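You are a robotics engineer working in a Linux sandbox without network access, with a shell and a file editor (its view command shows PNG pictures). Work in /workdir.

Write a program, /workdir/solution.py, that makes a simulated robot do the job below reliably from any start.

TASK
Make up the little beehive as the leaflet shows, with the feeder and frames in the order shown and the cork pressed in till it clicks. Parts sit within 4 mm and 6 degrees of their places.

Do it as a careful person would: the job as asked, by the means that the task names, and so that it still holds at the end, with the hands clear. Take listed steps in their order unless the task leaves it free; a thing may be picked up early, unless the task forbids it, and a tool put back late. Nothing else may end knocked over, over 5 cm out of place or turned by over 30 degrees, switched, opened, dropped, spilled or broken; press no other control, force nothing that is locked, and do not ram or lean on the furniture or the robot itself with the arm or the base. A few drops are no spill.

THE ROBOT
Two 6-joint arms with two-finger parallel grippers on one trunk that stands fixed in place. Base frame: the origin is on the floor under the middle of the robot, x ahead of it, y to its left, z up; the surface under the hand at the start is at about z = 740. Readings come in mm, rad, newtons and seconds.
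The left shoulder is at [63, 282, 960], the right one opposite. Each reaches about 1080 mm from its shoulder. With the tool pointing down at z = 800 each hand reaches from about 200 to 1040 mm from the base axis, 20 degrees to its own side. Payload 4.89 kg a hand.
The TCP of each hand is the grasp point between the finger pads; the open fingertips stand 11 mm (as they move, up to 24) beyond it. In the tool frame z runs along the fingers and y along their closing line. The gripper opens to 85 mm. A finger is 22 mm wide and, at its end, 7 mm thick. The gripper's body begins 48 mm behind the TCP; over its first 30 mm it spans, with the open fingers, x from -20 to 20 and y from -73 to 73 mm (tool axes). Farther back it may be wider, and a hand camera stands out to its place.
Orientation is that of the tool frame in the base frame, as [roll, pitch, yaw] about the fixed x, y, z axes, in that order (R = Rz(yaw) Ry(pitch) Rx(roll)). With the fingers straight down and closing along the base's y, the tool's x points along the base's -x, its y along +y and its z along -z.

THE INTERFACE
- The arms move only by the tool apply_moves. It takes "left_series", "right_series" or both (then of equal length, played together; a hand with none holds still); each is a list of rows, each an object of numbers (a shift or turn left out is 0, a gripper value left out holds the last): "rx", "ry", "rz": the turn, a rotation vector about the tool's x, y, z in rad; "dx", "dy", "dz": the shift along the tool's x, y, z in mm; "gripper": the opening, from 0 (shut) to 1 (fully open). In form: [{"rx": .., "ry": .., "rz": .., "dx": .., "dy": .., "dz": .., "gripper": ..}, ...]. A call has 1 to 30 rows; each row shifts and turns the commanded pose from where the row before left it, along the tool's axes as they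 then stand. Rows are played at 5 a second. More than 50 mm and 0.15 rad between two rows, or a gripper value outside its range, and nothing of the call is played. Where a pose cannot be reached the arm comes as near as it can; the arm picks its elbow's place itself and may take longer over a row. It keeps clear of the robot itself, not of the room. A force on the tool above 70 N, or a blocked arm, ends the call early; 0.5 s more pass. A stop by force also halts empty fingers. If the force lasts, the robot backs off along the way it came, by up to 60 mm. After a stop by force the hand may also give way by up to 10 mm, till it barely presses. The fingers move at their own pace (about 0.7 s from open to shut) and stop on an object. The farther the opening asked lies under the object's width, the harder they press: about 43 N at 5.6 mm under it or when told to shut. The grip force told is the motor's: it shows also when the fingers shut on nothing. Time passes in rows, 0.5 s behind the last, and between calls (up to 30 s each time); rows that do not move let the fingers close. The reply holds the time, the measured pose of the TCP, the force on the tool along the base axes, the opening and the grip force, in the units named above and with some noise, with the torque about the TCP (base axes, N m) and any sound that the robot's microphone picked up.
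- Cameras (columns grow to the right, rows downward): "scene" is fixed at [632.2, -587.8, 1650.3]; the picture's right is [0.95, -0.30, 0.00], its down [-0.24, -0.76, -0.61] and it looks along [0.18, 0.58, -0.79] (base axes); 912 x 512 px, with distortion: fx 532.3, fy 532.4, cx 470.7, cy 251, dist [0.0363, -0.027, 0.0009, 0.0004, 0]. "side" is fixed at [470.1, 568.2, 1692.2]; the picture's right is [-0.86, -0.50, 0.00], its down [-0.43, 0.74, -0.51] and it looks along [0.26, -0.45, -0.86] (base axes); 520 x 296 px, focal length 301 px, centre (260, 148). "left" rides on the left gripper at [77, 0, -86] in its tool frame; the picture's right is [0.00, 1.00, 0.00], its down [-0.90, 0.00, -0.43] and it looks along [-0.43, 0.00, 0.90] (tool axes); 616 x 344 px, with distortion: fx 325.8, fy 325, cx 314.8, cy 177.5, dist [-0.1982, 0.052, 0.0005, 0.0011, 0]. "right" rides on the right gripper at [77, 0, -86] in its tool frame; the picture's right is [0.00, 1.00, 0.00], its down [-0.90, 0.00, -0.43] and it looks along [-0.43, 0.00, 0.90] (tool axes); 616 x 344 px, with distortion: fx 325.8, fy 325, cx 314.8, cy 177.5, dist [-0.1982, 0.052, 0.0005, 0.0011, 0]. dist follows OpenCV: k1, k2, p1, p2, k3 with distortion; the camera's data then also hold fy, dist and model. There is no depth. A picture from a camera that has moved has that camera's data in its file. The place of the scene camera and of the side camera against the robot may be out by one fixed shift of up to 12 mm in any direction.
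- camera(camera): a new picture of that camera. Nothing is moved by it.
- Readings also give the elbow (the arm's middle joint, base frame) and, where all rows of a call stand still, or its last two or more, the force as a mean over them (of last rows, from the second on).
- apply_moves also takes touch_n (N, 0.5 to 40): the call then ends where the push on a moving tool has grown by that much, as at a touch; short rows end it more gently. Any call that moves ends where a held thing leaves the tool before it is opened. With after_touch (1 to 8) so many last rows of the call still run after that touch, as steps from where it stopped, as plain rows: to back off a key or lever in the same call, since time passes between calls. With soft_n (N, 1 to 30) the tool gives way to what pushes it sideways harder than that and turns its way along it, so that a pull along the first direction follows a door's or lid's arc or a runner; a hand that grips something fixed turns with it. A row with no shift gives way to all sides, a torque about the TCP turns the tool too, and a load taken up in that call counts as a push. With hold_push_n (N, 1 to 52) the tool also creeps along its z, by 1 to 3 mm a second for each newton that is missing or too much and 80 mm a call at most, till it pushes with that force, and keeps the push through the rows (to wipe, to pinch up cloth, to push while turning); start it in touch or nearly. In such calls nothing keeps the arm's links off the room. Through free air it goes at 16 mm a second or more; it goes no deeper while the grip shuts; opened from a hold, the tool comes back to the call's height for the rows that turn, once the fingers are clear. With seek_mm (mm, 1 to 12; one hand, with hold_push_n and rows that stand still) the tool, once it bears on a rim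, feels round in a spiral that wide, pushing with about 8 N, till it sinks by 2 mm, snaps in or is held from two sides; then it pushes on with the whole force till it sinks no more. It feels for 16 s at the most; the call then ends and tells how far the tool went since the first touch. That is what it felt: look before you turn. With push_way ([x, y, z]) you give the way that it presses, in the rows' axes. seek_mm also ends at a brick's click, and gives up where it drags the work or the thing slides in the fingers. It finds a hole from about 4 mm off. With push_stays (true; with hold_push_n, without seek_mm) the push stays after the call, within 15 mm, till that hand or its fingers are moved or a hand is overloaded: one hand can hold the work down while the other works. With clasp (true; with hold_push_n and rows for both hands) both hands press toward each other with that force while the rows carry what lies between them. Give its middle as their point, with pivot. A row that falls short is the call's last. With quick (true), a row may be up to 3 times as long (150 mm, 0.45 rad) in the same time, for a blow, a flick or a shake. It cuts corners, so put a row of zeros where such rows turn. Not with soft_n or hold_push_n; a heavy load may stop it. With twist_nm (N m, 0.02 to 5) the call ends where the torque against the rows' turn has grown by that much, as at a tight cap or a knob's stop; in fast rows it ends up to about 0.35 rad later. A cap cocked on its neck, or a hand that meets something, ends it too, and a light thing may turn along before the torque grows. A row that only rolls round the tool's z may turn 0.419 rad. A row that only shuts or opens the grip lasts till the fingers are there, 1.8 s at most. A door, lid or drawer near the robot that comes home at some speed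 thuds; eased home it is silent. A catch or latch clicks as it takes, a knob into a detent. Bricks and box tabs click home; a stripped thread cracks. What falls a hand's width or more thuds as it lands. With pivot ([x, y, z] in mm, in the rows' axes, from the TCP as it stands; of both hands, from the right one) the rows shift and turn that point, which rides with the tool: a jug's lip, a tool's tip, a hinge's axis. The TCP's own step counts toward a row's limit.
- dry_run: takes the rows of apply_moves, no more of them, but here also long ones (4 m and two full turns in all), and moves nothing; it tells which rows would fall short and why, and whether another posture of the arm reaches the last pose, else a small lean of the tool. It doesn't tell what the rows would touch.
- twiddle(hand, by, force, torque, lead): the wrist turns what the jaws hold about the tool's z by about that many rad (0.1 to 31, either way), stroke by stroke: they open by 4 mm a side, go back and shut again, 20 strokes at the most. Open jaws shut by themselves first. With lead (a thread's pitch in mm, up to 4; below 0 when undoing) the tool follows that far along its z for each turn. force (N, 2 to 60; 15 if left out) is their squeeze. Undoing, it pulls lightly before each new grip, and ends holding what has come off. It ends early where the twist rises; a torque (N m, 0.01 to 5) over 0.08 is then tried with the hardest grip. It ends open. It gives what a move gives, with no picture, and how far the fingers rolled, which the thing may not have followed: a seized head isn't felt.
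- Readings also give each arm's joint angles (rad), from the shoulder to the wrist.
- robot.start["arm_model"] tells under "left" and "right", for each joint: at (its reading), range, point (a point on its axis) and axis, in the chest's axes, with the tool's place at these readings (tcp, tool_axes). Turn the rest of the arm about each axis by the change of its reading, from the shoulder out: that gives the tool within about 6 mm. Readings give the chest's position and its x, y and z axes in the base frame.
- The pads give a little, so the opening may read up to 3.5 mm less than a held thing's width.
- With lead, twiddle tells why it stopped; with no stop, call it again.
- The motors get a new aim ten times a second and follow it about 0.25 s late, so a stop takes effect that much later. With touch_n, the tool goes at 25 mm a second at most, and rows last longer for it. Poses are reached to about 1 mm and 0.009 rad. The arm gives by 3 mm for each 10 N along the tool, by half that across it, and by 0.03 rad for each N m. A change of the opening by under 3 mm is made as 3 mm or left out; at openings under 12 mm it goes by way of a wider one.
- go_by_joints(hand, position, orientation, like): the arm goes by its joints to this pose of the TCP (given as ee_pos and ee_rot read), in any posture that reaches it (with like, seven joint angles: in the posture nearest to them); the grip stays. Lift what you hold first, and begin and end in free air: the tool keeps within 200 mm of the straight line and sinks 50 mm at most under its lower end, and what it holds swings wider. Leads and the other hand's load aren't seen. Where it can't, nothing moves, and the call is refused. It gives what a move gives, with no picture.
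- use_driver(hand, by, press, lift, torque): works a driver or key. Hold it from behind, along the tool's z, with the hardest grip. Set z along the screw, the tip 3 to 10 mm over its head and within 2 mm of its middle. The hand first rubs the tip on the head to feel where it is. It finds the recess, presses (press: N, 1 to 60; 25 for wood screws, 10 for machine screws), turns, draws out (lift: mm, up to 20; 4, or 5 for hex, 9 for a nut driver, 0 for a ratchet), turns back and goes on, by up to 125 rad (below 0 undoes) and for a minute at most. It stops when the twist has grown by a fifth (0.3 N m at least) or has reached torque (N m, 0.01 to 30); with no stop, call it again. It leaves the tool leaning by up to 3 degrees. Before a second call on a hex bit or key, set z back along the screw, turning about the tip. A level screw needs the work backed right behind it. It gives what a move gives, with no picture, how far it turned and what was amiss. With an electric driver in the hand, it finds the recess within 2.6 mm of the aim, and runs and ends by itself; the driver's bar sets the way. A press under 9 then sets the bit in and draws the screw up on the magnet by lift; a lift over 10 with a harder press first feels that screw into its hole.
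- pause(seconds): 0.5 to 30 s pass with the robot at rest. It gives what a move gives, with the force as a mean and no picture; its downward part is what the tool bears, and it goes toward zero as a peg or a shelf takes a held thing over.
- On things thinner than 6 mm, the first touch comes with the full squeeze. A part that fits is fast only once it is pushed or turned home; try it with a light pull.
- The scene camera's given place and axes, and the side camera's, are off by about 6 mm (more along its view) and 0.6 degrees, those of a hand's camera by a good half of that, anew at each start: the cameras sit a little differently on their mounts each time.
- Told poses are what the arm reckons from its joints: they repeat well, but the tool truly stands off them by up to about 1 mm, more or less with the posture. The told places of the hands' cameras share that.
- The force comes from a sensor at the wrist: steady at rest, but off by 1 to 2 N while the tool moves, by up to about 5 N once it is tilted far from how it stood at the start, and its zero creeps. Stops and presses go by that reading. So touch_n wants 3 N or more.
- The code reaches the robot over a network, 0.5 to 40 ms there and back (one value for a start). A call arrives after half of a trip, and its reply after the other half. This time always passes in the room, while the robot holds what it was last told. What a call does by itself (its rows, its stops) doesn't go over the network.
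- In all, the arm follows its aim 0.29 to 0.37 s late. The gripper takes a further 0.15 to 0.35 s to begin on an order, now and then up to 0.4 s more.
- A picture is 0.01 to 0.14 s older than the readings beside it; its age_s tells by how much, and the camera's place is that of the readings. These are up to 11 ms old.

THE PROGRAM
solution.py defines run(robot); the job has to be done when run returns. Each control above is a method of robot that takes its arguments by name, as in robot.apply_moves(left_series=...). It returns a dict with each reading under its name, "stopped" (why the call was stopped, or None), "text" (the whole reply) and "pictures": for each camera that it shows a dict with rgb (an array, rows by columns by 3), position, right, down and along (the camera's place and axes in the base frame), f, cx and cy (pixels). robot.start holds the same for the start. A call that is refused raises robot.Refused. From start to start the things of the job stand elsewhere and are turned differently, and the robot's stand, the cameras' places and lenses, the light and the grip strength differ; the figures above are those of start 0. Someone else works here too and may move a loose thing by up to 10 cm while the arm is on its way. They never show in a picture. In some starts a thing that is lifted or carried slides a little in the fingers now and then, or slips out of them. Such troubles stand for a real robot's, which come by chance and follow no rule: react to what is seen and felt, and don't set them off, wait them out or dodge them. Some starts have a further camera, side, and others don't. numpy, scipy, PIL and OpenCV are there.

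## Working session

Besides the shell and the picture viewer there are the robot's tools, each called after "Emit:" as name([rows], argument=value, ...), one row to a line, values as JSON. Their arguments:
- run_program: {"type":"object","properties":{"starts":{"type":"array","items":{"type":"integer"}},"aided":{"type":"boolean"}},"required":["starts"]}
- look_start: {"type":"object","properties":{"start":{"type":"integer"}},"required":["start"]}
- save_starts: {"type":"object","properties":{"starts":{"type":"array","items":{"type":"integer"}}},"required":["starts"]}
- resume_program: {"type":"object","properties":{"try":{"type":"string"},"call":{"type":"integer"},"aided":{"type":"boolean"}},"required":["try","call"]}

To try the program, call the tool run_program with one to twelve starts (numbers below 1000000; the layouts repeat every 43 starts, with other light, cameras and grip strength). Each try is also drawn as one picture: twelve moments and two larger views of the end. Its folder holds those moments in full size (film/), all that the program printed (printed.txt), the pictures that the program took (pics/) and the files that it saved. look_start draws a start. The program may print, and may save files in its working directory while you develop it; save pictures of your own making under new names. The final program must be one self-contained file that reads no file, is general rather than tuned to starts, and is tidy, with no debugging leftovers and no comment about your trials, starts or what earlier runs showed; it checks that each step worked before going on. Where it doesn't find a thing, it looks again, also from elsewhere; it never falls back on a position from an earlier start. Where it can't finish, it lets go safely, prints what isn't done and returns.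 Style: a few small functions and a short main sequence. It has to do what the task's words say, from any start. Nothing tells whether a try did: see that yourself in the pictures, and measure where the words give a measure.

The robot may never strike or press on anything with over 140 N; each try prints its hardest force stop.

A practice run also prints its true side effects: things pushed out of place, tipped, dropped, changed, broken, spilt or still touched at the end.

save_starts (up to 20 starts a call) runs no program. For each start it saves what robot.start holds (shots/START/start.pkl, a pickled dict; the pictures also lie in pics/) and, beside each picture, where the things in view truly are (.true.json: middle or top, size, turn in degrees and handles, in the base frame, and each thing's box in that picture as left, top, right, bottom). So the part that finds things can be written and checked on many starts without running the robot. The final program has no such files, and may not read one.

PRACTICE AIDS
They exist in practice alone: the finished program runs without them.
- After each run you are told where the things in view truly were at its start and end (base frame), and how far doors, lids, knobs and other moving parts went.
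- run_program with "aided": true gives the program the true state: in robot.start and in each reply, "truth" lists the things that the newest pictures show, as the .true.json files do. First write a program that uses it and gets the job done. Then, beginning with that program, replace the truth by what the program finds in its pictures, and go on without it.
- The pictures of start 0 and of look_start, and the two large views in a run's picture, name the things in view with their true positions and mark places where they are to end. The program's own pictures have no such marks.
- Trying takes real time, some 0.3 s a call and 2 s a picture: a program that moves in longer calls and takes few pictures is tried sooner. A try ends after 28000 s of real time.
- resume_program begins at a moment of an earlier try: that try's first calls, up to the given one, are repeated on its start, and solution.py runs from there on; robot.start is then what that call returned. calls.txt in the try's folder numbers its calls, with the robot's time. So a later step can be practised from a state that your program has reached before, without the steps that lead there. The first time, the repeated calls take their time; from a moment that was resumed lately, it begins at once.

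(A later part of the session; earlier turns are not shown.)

```bash
cd /workdir && cut -c1-330 runs/018_start91/log.txt | grep -v "  stop" | sed 's/the force on the tool changed.*got/TOUCH/' ; python - <<'E'
import cv2,glob,numpy as np
fs=['runs/018_start91/s_start.png']+sorted(glob.glob('runs/018_start91/s_[0-9]*.png'))
a=cv2.imread(fs[0],0).astype(np.float32)
for f in fs[1:]:
    b=cv2.imread(f,0).astype(np.float32); m=np.zeros(a.shape,np.uint8); m[10:190,60:560]=1
    w=np.eye(2,3,dtype=np.float32); cc,w=cv2.findTransformECC(a,b,w,cv2.MOTION_EUCLIDEAN,(3,100,1e-6),m,3)
    print(f[-6:-4],((w@[315,190,1]-[315,190])*150/325).round(2),round(np.degrees(w[1,0]),2))
cv2.imwrite('pics/a.png',np.hstack([cv2.imread(fs[0]),cv2.imread(fs[-1])]))
E
```

```text
[2 791s 945r] start hand [0.  0.  0.1] [713.0, -21.0, 906.0] [713.0, -21.0, 937.0]
[4 796s 953r]    touch10 (1.2, 0) [0.4 0.1 3.5] [0.1, -0.1, 0.4] None None
[5 798s 957r]    up [ 0.7  0.3 16.9] [0.3, 0.0, 0.0] None None
[7 799s 960r] 01 hand [-0.2 -0.2  0. ] [713.0, -21.0, 906.0] [713.0, -21.0, 937.0]
[11 806s 973r]    touch10 (-1.2, 0) [-0.4 -0.1  4.2] [0.2, 0.5, 1.1] None None
[12 808s 976r]    up [-0.4 -0.4 17.8] [0.3, 0.1, -0.2] None None
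[17 813s 984r] 02 hand [-0.2 -0.6  0.2] [713.0, -21.0, 906.0] [713.0, -22.0, 937.0]
[19 817s 991r]    touch10 (0, 1.5) [-0.2  1.2  3.6] [0.4, -0.6, 0.3] None None
[20 819s 995r]    up [ 0.   1.3 17.3] [-0.5, -0.5, 0.0] None None
[25 824s 1006r] 03 hand [0.5 0.3 0. ] [713.0, -20.0, 906.0] [713.0, -21.0, 937.0]
[29 831s 1022r]    touch10 (0, -1.5) [-0.1 -1.6  3.1] [0.0, 0.4, 0.9] None None
[30 833s 1025r]    up [ 0.1 -1.8 17.3] [-0.2, -0.1, -0.5] None None
[33 836s 1029r] 04 hand [-0.1  0.3  0.1] [713.0, -23.0, 906.0] [713.0, -21.0, 937.0]
[35 841s 1038r]    soft (1.2, 0) [ 0.3 -0.3  3.6] [0.5, 0.0, 0.6] None None
[36 843s 1040r]    up [ 0.5 -0.3 17.3] [0.6, -0.3, -0.6] None None
[41 848s 1047r] 05 hand [ 0.4 -0.2  0.2] [714.0, -21.0, 906.0] [713.0, -21.0, 937.0]
[45 856s 1065r]    soft (-1.2, 0) [-0.9  0.6  3.9] [-0.6, -0.5, 0.6] None None
[46 857s 1070r]    up [-0.7  0.8 17.5] [-0.7, 0.4, -0.2] None None
[51 863s 1082r] 06 hand [-0.4 -0.5  0.5] [712.0, -21.0, 906.0] [713.0, -21.0, 938.0]
[55 870s 1099r]    soft (0, 1.5) [-0.6  0.7  4. ] [-0.4, -0.2, 0.4] None None
[56 872s 1102r]    up [-0.3  0.9 17.8] [-0.1, 0.7, -0.2] None None
[58 874s 1104r] 07 hand [-0.2 -0.1  0. ] [713.0, -20.0, 906.0] [713.0, -21.0, 937.0]
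[62 881s 1121r]    soft (0, -1.5) [ 0.  -1.2  3.7] [-0.3, 0.3, 0.3] None None
[63 883s 1125r]    up [ 0.1 -1.2 17.5] [-0.2, -0.5, -0.6] None None
[68 888s 1138r] 08 hand [-0.1 -0.9  0.2] [713.0, -22.0, 906.0] [713.0, -22.0, 937.0]
[70 891s 1142r]    touch [ 1.3  0.  10.1] [0.3, 0.3, -0.1] stopped in row 6 (right hand): TOUCH None
[71 910s 1188r] t: 909.5
left_ee_pos: [379.5, 539.8, 1119.8]
left_ee_rot: [3.138, 0.004, -3.14]
left_ft_force: [0.7, -0.9, 2.2]
left_mean force: [0.72, -0.89, 2.21]
left_torque: [0.13, 0.1, 0.0]
left_opening: 24.4
left_finger_force: 0.1
left_joint angles: [-0.761, -0.435, 0.0, 1.963, 1.534, 1.573, -0.759]
left_elbow: [-65.0, 291.8, 1346.0]
right_ee_pos: [711.1, -21.9, 944.9]
right_ee_rot: [-3.14, -0.016, -0.857]

[71 910s 1188r]    seek (1.2, 0) [-1.9 -1.   2.1] [3.0, -2.6, 7.9] None None
[72 911s 1191r]    up [-3.4  0.1 11.6] [0.3, 0.3, 0.5] None None
[74 913s 1194r] 09 hand [0.1 0.1 0. ] [710.0, -21.0, 906.0] [713.0, -21.0, 937.0]
[78 918s 1204r]    touch [-1.3  0.5 10.2] [0.0, 0.3, 0.5] stopped in row 5 (right hand): TOUCH None
[79 936s 1253r] t: 936.4
left_ee_pos: [379.2, 539.7, 1119.9]
left_ee_rot: [3.138, 0.004, -3.14]
left_ft_force: [0.8, -0.7, 2.4]
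left_mean force: [0.79, -0.76, 2.41]
left_torque: [0.1, 0.11, 0.01]
left_opening: 24.4
left_finger_force: 0.1
left_joint angles: [-0.761, -0.435, 0.0, 1.963, 1.534, 1.573, -0.759]
left_elbow: [-65.0, 291.8, 1346.0]
right_ee_pos: [710.1, -17.5, 944.9]
right_ee_rot: [-3.138, -0.01, -0.864]
[79 936s 1253r]    seek (-1.2, 0) [-2.9  3.4  2.1] [-3.3, -2.5, 9.9] None None
[80 938s 1258r]    up [-3.   3.4 11.3] [0.0, 0.8, 0.3] None None
[85 944s 1265r] 10 hand [0.1 0.5 0.1] [710.0, -18.0, 906.0] [713.0, -20.0, 937.0]
[89 949s 1273r]    touch [-0.6  1.7 11.9] [-0.4, 1.2, 1.1] stopped in row 5 (right hand): TOUCH None
[90 952s 1280r] t: 952.0
left_ee_pos: [379.5, 539.8, 1119.7]
left_ee_rot: [3.138, 0.004, -3.14]
left_ft_force: [0.9, -0.7, 2.3]
left_mean force: [0.88, -0.73, 2.23]
left_torque: [0.1, 0.13, 0.01]
left_opening: 24.4
left_finger_force: 0.0
left_joint angles: [-0.761, -0.435, 0.0, 1.963, 1.534, 1.573, -0.759]
left_elbow: [-65.0, 291.8, 1346.0]
right_ee_pos: [712.5, -19.1, 945.0]
right_ee_rot: [-3.138, -0.007, -0.848
[90 952s 1280r]    seek (0, 1.5) [-0.5  1.8  2.2] [-0.1, -0.3, 2.7] stopped in row 3 (right hand): it sank and bears again, or is held from two sides; the commanded pose is now the measured one None
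[91 954s 1284r]    up [-0.3  1.6 15.8] [-0.3, -0.1, 0.0] None None
[96 959s 1291r] 11 hand [-0.1 -0.4  0. ] [712.0, -20.0, 906.0] [713.0, -21.0, 937.0]
[100 965s 1301r]    touch [ 0.3 -1.3  9.7] [-0.2, 0.6, 0.1] stopped in row 6 (right hand): TOUCH None
[101 983s 1352r] t: 983.0
left_ee_pos: [379.5, 539.8, 1119.8]
left_ee_rot: [3.138, 0.004, -3.14]
left_ft_force: [1.2, -0.4, 2.2]
left_mean force: [1.08, -0.59, 2.13]
left_torque: [0.06, 0.17, 0.01]
left_opening: 24.4
left_finger_force: 0.0
left_joint angles: [-0.761, -0.435, 0.0, 1.963, 1.534, 1.573, -0.759]
left_elbow: [-65.0, 291.8, 1346.0]
right_ee_pos: [710.7, -23.6, 945.1]
right_ee_rot: [3.141, -0.009, -0.853
[101 983s 1352r]    seek (0, -1.5) [-2.3 -2.7  2.3] [3.2, -1.2, 8.3] None None
[102 985s 1357r]    up [-4.1 -1.8 11.4] [-0.1, 0.5, -0.4] None None
[104 986s 1361r] 12 hand [ 0.1 -0.1  0.1] [709.0, -23.0, 906.0] [713.0, -21.0, 937.0]
[108 993s 1372r]    touch18 (1.2, 0) [ 1.1  0.  12.8] [-2.6, 0.7, 17.0] None None
[109 995s 1377r]    up [ 0.8 -0.3 17.8] [0.2, 0.3, 0.0] None None
[114 1000s 1385r] 13 hand [-0.5 -0.1  0.4] [709.0, -23.0, 906.0] [713.0, -21.0, 938.0]
[118 1007s 1396r]    touch18 (-1.2, 0) [-1.8 -0.9  3.3] [-0.1, -0.1, 0.5] None None
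[119 1009s 1400r]    up [-1.7 -0.4 16.8] [0.1, 0.2, -0.1] None None
[124 1014s 1411r] 14 hand [0.  0.2 0.5] [711.0, -22.0, 906.0] [713.0, -21.0, 938.0]
[128 1021s 1425r]    touch18 (0, 1.5) [-0.7  1.5  3.6] [0.4, -0.1, 0.7] None None
[129 1023s 1429r]    up [-0.4  1.3 17.2] [-0.2, 0.5, 0.1] None None
[133 1027s 1437r] 15 hand [ 0.3 -0.1  0.2] [712.0, -20.0, 906.0] [713.0, -21.0, 938.0]
[137 1034s 1450r]    touch18 (0, -1.5) [-0.1 -0.9  3.3] [0.1, 0.8, 0.9] None None
[138 1036s 1454r]    up [-0.1 -0.7 16.9] [-0.1, 0.5, -0.2] None None
[143 1041s 1465r] 16 hand [-0.4 -0.1 -0.2] [713.0, -22.0, 906.0] [713.0, -21.0, 937.0]
[143 1041s 1465r] END
01 [-0.24 -0.06] 0.06
02 [-0.24  0.72] -0.05
03 [0.06 1.43] -0.12
04 [ 1.51 -1.09] 0.13
05 [-0.02  0.15] -0.02
06 [0.11 1.75] -0.26
07 [-0.24  1.19] -0.03
08 [0.28 0.35] -0.05
09 [2.29 2.66] 0.68
10 [0.56 5.2 ] 1.18
11 [-0.73  2.2 ] 1.07
12 [3.44 2.72] 2.01
13 [2.78 2.17] 1.95
14 [1.51 1.71] 2.0
15 [-0.81  3.17] 1.74
16 [ 0.25 -0.39] 1.46
```

```bash
cd /workdir && for f in runs/01[1-7]*/log.txt; do grep -B4 "left the tool" $f | grep -E "left the tool|PICK|load|site|refind" | cut -c1-170 | sed "s|^|${f:5:12} |" | tail -n 12; done | grep -B2 "left the tool" | sed 's/the commanded pose is now the measured one//'
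```

```text
013_start2/l [39 107s 152r]  refind entrance bar [13] 0.86 moved 1.1 err[ 0.  -0.7 -0. ] y-0.4 t0.0/0
013_start2/l [46 116s 164r]  load [14] 0.72 d [ 0.4  1.5 -0.  -0.  -0.   0.4] err[-0.  -0.9  0.1] y0.2 t0.1/0 w 14.0
013_start2/l [47 117s 165r]   stop right row 3 : the held thing left the tool;   [801.4, -109.9, 875.3] [0.5, 0.1, -0.2] 0.0
--
013_start4/l [272 715s 2246r]  load [74] 0.62 d [ 10.4   0.6   1.8  -0.4 -26.8  -0.4] err[-0.3  0.5  1.3] y55.9 t26.8/0 w 32.0
013_start4/l [274 720s 2256r]  load [75] 0.54 d [-0.7 -0.2 -0.  -0.  -0.   0.3] err[-0.2  0.3  0.1] y50.9 t0.2/27 w 32.0
013_start4/l [275 726s 2266r]   stop left row 12 : the held thing left the tool;   [722.8, 121.9, 838.0] [0.6, -0.9, -1.9] 0.0
013_start4/l [308 818s 2511r]  load [86] 0.58 d [ 0.   0.8  0.  -0.   0.   0.2] err[-1.7  0.4 -0. ] y-55.6 t0.0/0 w 31.3
013_start4/l [310 821s 2517r]  load [87] 0.7 d [ 10.1  -1.    1.1  -1.  -27.3  -0.3] err[-0.2  0.1  1.1] y-55.1 t27.3/0 w 31.3
013_start4/l [313 834s 2546r]   stop left row 16 : the held thing left the tool;  HEARD thud [744.5, 120.0, 954.5] [-0.1, -0.5, -1.2] 0.0
--
013_start7/l [39 109s 155r]  refind entrance bar [13] 0.87 moved 0.6 err[-0.3  1.3  0. ] y0.3 t0.0/0
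013_start7/l [46 119s 168r]  load [14] 0.75 d [ 1.2  0.3 -0.   0.  -0.  -0.1] err[-1.  -0.5 -0.1] y0.4 t0.1/0 w 14.1
013_start7/l [47 121s 172r]   stop right row 8 : the held thing left the tool;  HEARD thud [690.8, -200.8, 908.4] [0.3, -0.5, -0.3] 0.0
--
013_start7/l [98 223s 321r]  refind body [32] 0.66 moved 0.9 err[ 1.6 -0.2  0.5] y0.3 t0.0/0
013_start7/l [105 233s 336r]  load [33] 0.7 d [ 0.5 -1.1  0.  -0.1 -0.  -0.2] err[ 1.4 -0.5  0.3] y0.5 t0.1/0 w 14.1
013_start7/l [106 235s 339r]   stop left row 6 : the held thing left the tool;  HEARD thud [544.6, 180.2, 981.0] [0.1, -0.3, -0.6] 0.0
017_start70/ [211 448s 768r]  refind feeder [68] 0.9 moved 0.5 err[-0.5  0.1  0. ] y0.1 t0.0/0
017_start70/ [218 457s 784r]  load [69] 0.88 d [ 0.3  0.5  0.  -0.   0.   0.1] err[-1.  -0.1 -0.2] y0.0 t0.0/0 w 19.9
017_start70/ [219 459s 787r]   stop right row 6 : the held thing left the tool;   [695.6, 129.1, 902.7] [-0.8, 0.3, 0.0] 0.0
--
017_start70/ [439 936s 1572r]  refind cork [139] 0.82 moved 0.2 err[-1.1  0.2  0.3] y-1.1 t0.0/0
017_start70/ [446 945s 1585r]  load [140] 0 d [-0.3  0.7 -0.1  0.  -0.  -0.1] err[-0.4  0.   0.4] y-1.0 t0.0/0 w 31.9
017_start70/ [447 947s 1589r]   stop right row 5 : the held thing left the tool;   [890.6, -172.4, 906.8] [-0.9, 0.7, -0.1] 0.0
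--
017_start70/ [528 1144s 1901r]  refind roof [166] 0.82 moved 0.8 err[-1.3 -0.1  0. ] y-0.3 t0.0/0
017_start70/ [530 1150s 1910r]  refind roof [167] 0.86 moved 0.4 err[-0.9 -0.   0. ] y-0.2 t0.0/0
017_start70/ [536 1160s 1923r]   stop right row 5 : the held thing left the tool;   [949.0, -420.4, 855.2] [-0.2, 0.7, 1.0] 0.0
```

```bash
cd /workdir; sed -n '1,125p' runs/017_start81/log.txt | grep -v " spot" | cut -c1-210
```

```text
[0 0s 0r] SURVEY
[33 91s 144r] surveyed [('hive', 'err[-2.  0. -0.] y0.4 t0.0/0'), ('holder', 'err[-1.9 -0.3  0.5] y0.0 t0.0/0')] [array([ 0.8,  2.5, -1.9,  0.1, -0.1, -0.3]), array([-3.6,  0.5,  1.3, -0.3,  0.3,  0.3])]
[33 91s 151r] PICK feeder left aside rough cost 14.8 lean 14 hold [-23.3   2.2 -60.2 -64.3  76.6 -76.6] lift [  0.   0. 112.]
[36 107s 173r]  refind feeder [12] 0.76 moved 1.1 err[-1.  -0.4 -1. ] y-1.1 t100.4/101
[38 111s 179r]  refind feeder [13] 0.7 moved 0.2 err[-0.9 -0.2 -1. ] y-1.1 t100.4/101
[45 126s 203r]  load [14] 0.72 d [ 0.9  2.1  1.   6.1 -0.8  1.5] err[-0.8 -0.8 -0.2] y-9.1 t94.1/101 w 68.0
[45 126s 203r] STUCK there was no way to set the feeder down score 0.72 in ['advance', 'carry_out', 'set_aside', 'carry']
[46 128s 207r] STUCK there was no way to set the feeder down score 0.72 in ['recover', 'put_down', 'set_aside', 'carry']
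[47 134s 221r]   stop left row 14 : touch  [872.6, 143.6, 783.8] [0.0, 0.3, 0.8] 68.0
[51 146s 233r] SURVEY
[68 172s 275r] HUNT feeder [882. 145. 759.] views from 23
[90 241s 386r]  inspect feeder [29, 30, 31] 0.76 err[-2.4 -0.4 -1.4] y-1.2 t99.5/101 up [ 0.99 -0.   -0.17]
[90 241s 386r]  hunted feeder [880. 146. 758.] err[-2.4 -0.4 -1.4] y-1.2 t99.5/101
[90 241s 386r] surveyed [('hive', 'err[-2.  -0.2 -0. ] y0.5 t0.0/0'), ('holder', 'err[-1.8 -0.6  0.5] y0.0 t0.0/0')] [array([ 0.8,  2.5, -1.9,  0.1, -0.1, -0.3]), array([-3.6,  0.5,  1.3, -0.3,  0.3,  0.3])]
[91 255s 413r] PICK feeder left aside rough cost 14.8 lean 14 hold [ 23.3  -2.2 -60.2 -73.7 -61.9  61.9] lift [  0.   0. 112.]
[94 263s 426r]  refind feeder [32] 0.75 moved 0.8 err[-1.6 -0.6 -1.4] y-1.1 t99.5/101
[96 267s 433r]  refind feeder [33] 0.69 moved 0.3 err[-1.7 -0.9 -1.4] y-1.1 t99.5/101
[103 281s 460r]  load [34] 0.72 d [ 1.1  0.9  1.4  1.1 -0.1  0. ] err[-0.4 -1.1 -1.5] y-1.6 t98.5/101 w 68.0
[104 285s 466r]  site [875. -37. 751.] up [1. 0. 0.]
[105 285s 467r]  load [35] 0.79 d [ 0.   0.   0.  -0.  -0.   0.1] err[-1.2 -0.8 -1.8] y73.9 t90.0/92 w 68.0
[110 297s 487r]   stop left row 13 : touch  [863.8, -33.7, 774.6] [-0.2, 0.3, 0.8] 68.0
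[110 297s 487r]  down [-0.6 -0.1  1.4 -0.1  0.2 -0. ]
[120 325s 524r]  inspect feeder [36, 37, 38] 0.71 err[-2.   0.8 -0. ] y36.2 t90.0/89 up [ 1.  0. -0.]
[121 331s 531r] PICK entrance bar left final  cost 2.0 lean 0 hold [ 40.    0.   26.9 180.    0.    0. ] lift [ 0.  0. 40.]
[124 338s 541r]  refind entrance bar [39] 0.89 moved 0.6 err[-0.8  0.3  0. ] y-0.2 t0.0/0
[126 343s 546r]  refind entrance bar [40] 0.87 moved 0.9 err[-0.6 -0.6 -0. ] y-0.2 t0.0/0
[133 354s 561r]  load [41] 0.83 d [ 0.1  0.4  0.   0.  -0.   0. ] err[-0.3 -0.8  0.9] y-0.2 t0.0/0 w 14.0
[134 358s 570r]  site [650.  99. 771.] up [-0.  0.  1.]
[135 363s 578r]  post True [ 554. -182. 1088.]
[137 363s 579r]  load [42, 43] 0.85 d [ 0.2  0.4  0.  -0.   0.  -0. ] err[0.5 0.5 0.6] y-0.5 t0.5/0 w 14.0
[137 363s 580r]  refind hive [42, 43] 0.76 moved 0.7 err[-1.6  0.4 -0. ] y0.5 t0.0/0
[140 366s 585r]  load [44, 45] 0.87 d [-0.   0.1  0.  -0.   0.  -0. ] err[ 0.7 -0.1  0.2] y-0.5 t0.3/0 w 14.0
[140 366s 586r]  refind hive [44, 45] 0.73 moved 0.2 err[-1.5  0.3 -0. ] y0.3 t0.0/0
[144 372s 594r]   stop left row 5 : touch  [612.2, 109.2, 806.3] [0.1, -0.2, -0.3] 14.0
[144 372s 594r]  down [ 0.3  0.1 16.4  0.2 -0.3  0.3]
[146 372s 595r]  load [46, 47] 0.85 d [ 0.2  0.1  0.  -0.   0.   0.1] err[ 0.2 -0.1  0.4] y-0.5 t0.3/1 w 14.0
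[146 372s 595r]  refind hive [46, 47] 0.73 moved 0.1 err[-1.4  0.3 -0. ] y0.4 t0.0/0
[149 375s 603r]  load [48, 49] 0.88 d [-0.1 -0.2  0.  -0.   0.1  0.1] err[0.1 0.8 0.3] y-0.1 t0.4/0 w 14.0
[149 375s 603r]  refind hive [48, 49] 0.74 moved 0.1 err[-1.4  0.4 -0. ] y0.4 t0.0/0
[153 381s 616r]   stop left row 6 : touch  [611.3, 110.5, 805.9] [0.2, 0.3, -0.3] 14.0
[153 381s 616r]  down [ 0.5 -0.7 16.  -0.1 -0.3  0. ]
[155 381s 617r]  load [50, 51] 0.85 d [ 0.1 -0.   0.  -0.   0.  -0.1] err[0.2 0.1 1. ] y0.5 t0.3/1 w 14.0
[155 381s 618r]  refind hive [50, 51] 0.74 moved 0.1 err[-0.5  0.4 -0. ] y0.4 t0.0/0
[158 384s 625r]  load [52, 53] 0.86 d [ 0.1 -0.  -0.   0.   0.   0.2] err[0.2 0.6 1.1] y0.3 t0.2/1 w 14.0
[158 384s 625r]  refind hive [52, 53] 0.74 moved 0.2 err[-0.7  0.4 -0. ] y0.4 t0.0/0
[162 391s 639r]   stop left row 12 : touch  [613.6, 108.6, 790.8] [-0.4, -0.1, 0.9] 14.0
[162 391s 639r]  down [-0.4  0.3  1.4 -0.1  0.5  0.2]
[164 391s 640r]  load [54, 55] 0.88 d [ 0.2  0.1  0.  -0.   0.  -0.2] err[-0.6  0.5  0.4] y-0.2 t0.5/0 w 14.0
[164 391s 640r]  refind hive [54, 55] 0.74 moved 0.2 err[-0.6  0.4  0. ] y0.4 t0.0/0
[171 411s 668r]  refind hive [56, 57] 0.8 moved 0.6 err[-1.2  0.5 -0. ] y0.4 t0.0/0
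[171 411s 668r] VERIFY entrance bar True 0.86 [-1.1  0.   0.   0.   0.   0.4] err[-1.2  0.7 -1. ] y-0.2 t0.0/0
[171 411s 668r] ADDED entrance bar [ -1.1 -76.2  23.    0.    0.    0.4]
[171 411s 670r] PICK body left final  cost 0.3 lean 0 hold [ -0.   75.  107.4   0.  180.    0. ] lift [ 0.  0. 24.]
[174 419s 681r]  refind body [58] 0.72 moved 0.5 err[-0.9  0.3  0.5] y0.1 t0.0/0
[176 425s 692r]  refind body [59] 0.69 moved 0.5 err[-0.9 -0.2  0.5] y0.1 t0.0/0
[183 435s 708r]  load [60] 0.82 d [-0.1  1.1 -0.  -0.   0.   0. ] err[-0.7 -0.1  0.4] y0.0 t0.1/0 w 14.0
[185 443s 728r]  site [631.  26. 837.] up [ 0. -0.  1.]
[186 447s 739r]  post True [ 554. -182. 1089.]
[188 447s 741r]  load [61, 62] 0.83 d [ 0.3 -0.3  0.  -0.1 -0.   0.3] err[-0.9  0.6  0.5] y0.2 t0.1/0 w 14.0
[188 447s 741r]  refind hive [61, 62] 0.76 moved 0.3 err[-0.9  0.4 -0. ] y0.4 t0.0/0
[191 452s 752r]  load [63, 64] 0.85 d [ 0.4 -0.3  0.  -0.1  0.   0.1] err[-1.3  0.8  0.4] y0.1 t0.3/0 w 14.0
[191 452s 753r]  refind hive [63, 64] 0.49 moved 0.9 err[-0.3 -0.3  0. ] y0.4 t0.0/0
[195 459s 767r]   stop left row 11 : touch  [650.9, 97.9, 887.1] [0.4, 0.0, -3.5] 14.0
[195 459s 767r]  down [-0.2 -0.4  1.4 -0.1 -0.  -0.3]
[197 459s 769r]  load [65, 66] 0.86 d [ 0.2  0.3  0.  -0.1 -0.  -0. ] err[-2.   0.7 -0.3] y0.1 t0.0/0 w 14.0
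[197 459s 769r]  refind hive [65, 66] 0.48 moved 1.9 err[-2.   0.8  0. ] y0.5 t0.0/0
[204 478s 796r]  refind hive [67, 68] 0.52 moved 2.3 err[-0.5 -0.9  0. ] y0.5 t0.0/0
[204 478s 797r] VERIFY body True 0.76 [-0.2  0.6 -0.   0.  -0.  -0.2] err[-1.8  0.6 -0.5] y0.3 t0.0/0
[204 478s 797r] ADDED body [  0.2  -0.6  39.    0.    0.  179.8]
[205 486s 807r] PICK feeder right aside rough cost 14.6 lean 0 hold [ 21.7   0.  -60.2 -69.3 -69.3  69.3] lift [ 0.  0. 40.]
[208 493s 816r]  refind feeder [69] 0.76 moved 0.2 err[-2.3  0.9  0. ] y3.9 t90.0/89
[210 499s 826r]  refind feeder [70] 0.63 moved 1.0 err[-1.8 -0.1  0. ] y-67.7 t90.0/89
[217 510s 842r]  load [71] 0.73 d [ 0.1  1.1  2.4  2.3 -1.1  0.4] err[-2.1  0.3 -1.3] y26.2 t87.7/89 w 68.0
[219 522s 866r]  site [587. 299. 751.] up [1. 0. 0.]
[220 522s 867r]  load [72] 0.7 d [ 0.  -1.1  0.   0.1  0.   0.1] err[ 0.2 -0.2 -2. ] y80.2 t89.6/91 w 68.0
[225 532s 885r]   stop right row 12 : touch  [598.9, 299.4, 774.7] [-0.5, -0.5, 0.2] 68.0
[225 532s 885r]  down [-0.2 -0.1  0.2  0.1 -0.   0. ]
[236 560s 923r]  inspect feeder [73, 74, 75] 0.75 err[-0.7 -0.2 -0. ] y88.3 t90.0/89 up [ 1. -0.  0.]
[236 560s 924r] PICK feeder left aside rough cost 4.8 lean 0 hold [ 16.9 -73.   -5.  -69.3 -69.3  69.3] lift [ 0.  0. 24.]
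[240 572s 941r]  refind feeder [76] 0.74 moved 0.3 err[-0.8  0.1 -0. ] y-88.0 t90.0/89
[242 579s 951r]  refind feeder [77] 0.58 moved 0.8 err[-0.3  0.6 -0. ] y-84.4 t90.0/89
[249 589s 965r]  load [78] 0.82 d [ 1.8 -0.2 -4.1  3.7 -0.3  0.7] err[-0.7  2.3  1. ] y-4.7 t86.3/89 w 11.2
[251 598s 986r]  site [587. 419. 787.] up [0. 0. 1.]
[252 598s 986r]  load [79] 0.74 d [-1.   1.1 -0.1 -0.8 -0.  -0.3] err[-0.9  1.4 -0.4] y0.1 t0.9/3 w 11.2
[257 608s 1006r]   stop left row 11 : touch  [661.0, 431.2, 830.8] [-0.8, -1.0, 2.6] 10.8
[257 608s 1006r]  down [-0.6 -0.3  0.6 -0.   0.1  0.1]
[266 630s 1031r]  inspect feeder [80, 81, 82] 0.69 err[-1.2  0.7  0. ] y-0.1 t0.0/0 up [0. 0. 1.]
[266 630s 1031r] PICK feeder left final  cost 2.2 lean 0 hold [   0.    14.    13.2 -127.3 -127.3   -0. ] lift [ 0.  0. 24.]
[269 637s 1041r]  refind feeder [83] 0.88 moved 0.4 err[-0.9  0.7  0. ] y-0.2 t0.0/0
[271 641s 1047r]  refind feeder [84] 0.81 moved 0.3 err[-0.9  0.4  0. ] y-0.2 t0.0/0
[278 651s 1060r]  load [85] 0.82 d [0.  0.1 0.  0.  0.  0. ] err[-0.8  0.5 -0.2] y-0.3 t0.1/0 w 20.0
[279 658s 1072r]  site [558.  45. 844.] up [0. 0. 1.]
[280 658s 1073r]  load [86] 0.89 d [-0.5  0.2 -0.  -0.   0.  -0. ] err[-0.4  0.2 -0.2] y0.3 t0.2/0 w 20.0
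[280 658s 1073r]  refind hive [86] 0.75 moved 0.6 err[ 0.1 -0.8  0. ] y0.5 t0.0/0
[282 664s 1083r]  load [87] 0.9 d [-0.2  0.2  0.   0.  -0.   0. ] err[-0.9 -0.1 -1.2] y0.3 t0.2/0 w 20.0
[282 664s 1083r]  refind hive [87] 0.71 moved 0.1 err[ 0.1 -0.9  0. ] y0.5 t0.0/0
[285 669s 1096r]   stop left row 11 : touch  [555.6, 30.5, 904.3] [-0.4, 0.5, 0.6] 20.0
[285 669s 1096r]  down [-0.3  0.1  0.1 -0.  -0.2 -0. ]
[286 669s 1096r]  load [88] 0.86 d [-0.1 -0.2 -0.   0.   0.  -0. ] err[-0.3  0.7 -0.1] y0.4 t0.2/0 w 20.0
[286 669s 1097r]  refind hive [88] 0.69 moved 0.2 err[ 0.  -0.8  0. ] y0.6 t0.0/0
[293 688s 1121r]  refind hive [89, 90] 0.73 moved 0.6 err[-0.5 -0.5  0. ] y0.5 t0.0/0
[293 688s 1121r] VERIFY feeder True 0.78 [-0.8  0.2  0.  -0.   0.   0.2] err[-0.6  0.9 -0.2] y0.5 t0.0/0
[293 688s 1122r] ADDED feeder [ 75.5  -0.7 151.3  -0.    0.    0. ]
[293 688s 1122r] PICK brood frame left final  cost 1.2 lean 0 hold [   0.    14.    13.2 -127.3 -127.3   -0. ] lift [  0.   0. 112.]
[296 694s 1130r]  refind brood frame [91] 0.74 moved 0.9 err[-0.8  0.1  0.5] y-0.0 t0.0/0
[298 698s 1136r]  refind brood frame [92] 0.7 moved 0.2 err[-0.7 -0.1  0.5] y0.0 t0.0/0
[302 708s 1153r]  load [93] 0.73 d [-0.2  0.4 -0.  -0.   0.   0.1] err[-0.8  0.3  0.4] y-0.1 t0.0/0 w 20.0
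[303 714s 1164r]  site [631.  26. 843.] up [ 0. -0.  1.]
[304 714s 1165r]  load [94] 0.85 d [ 0.3 -0.6 -0.   0.  -0.  -0. ] err[-0.4  0.3  0.4] y0.4 t0.3/0 w 20.0
[304 714s 1166r]  refind hive [94] 0.73 moved 0.1 err[-0.3 -0.5  0. ] y0.5 t0.0/0
```

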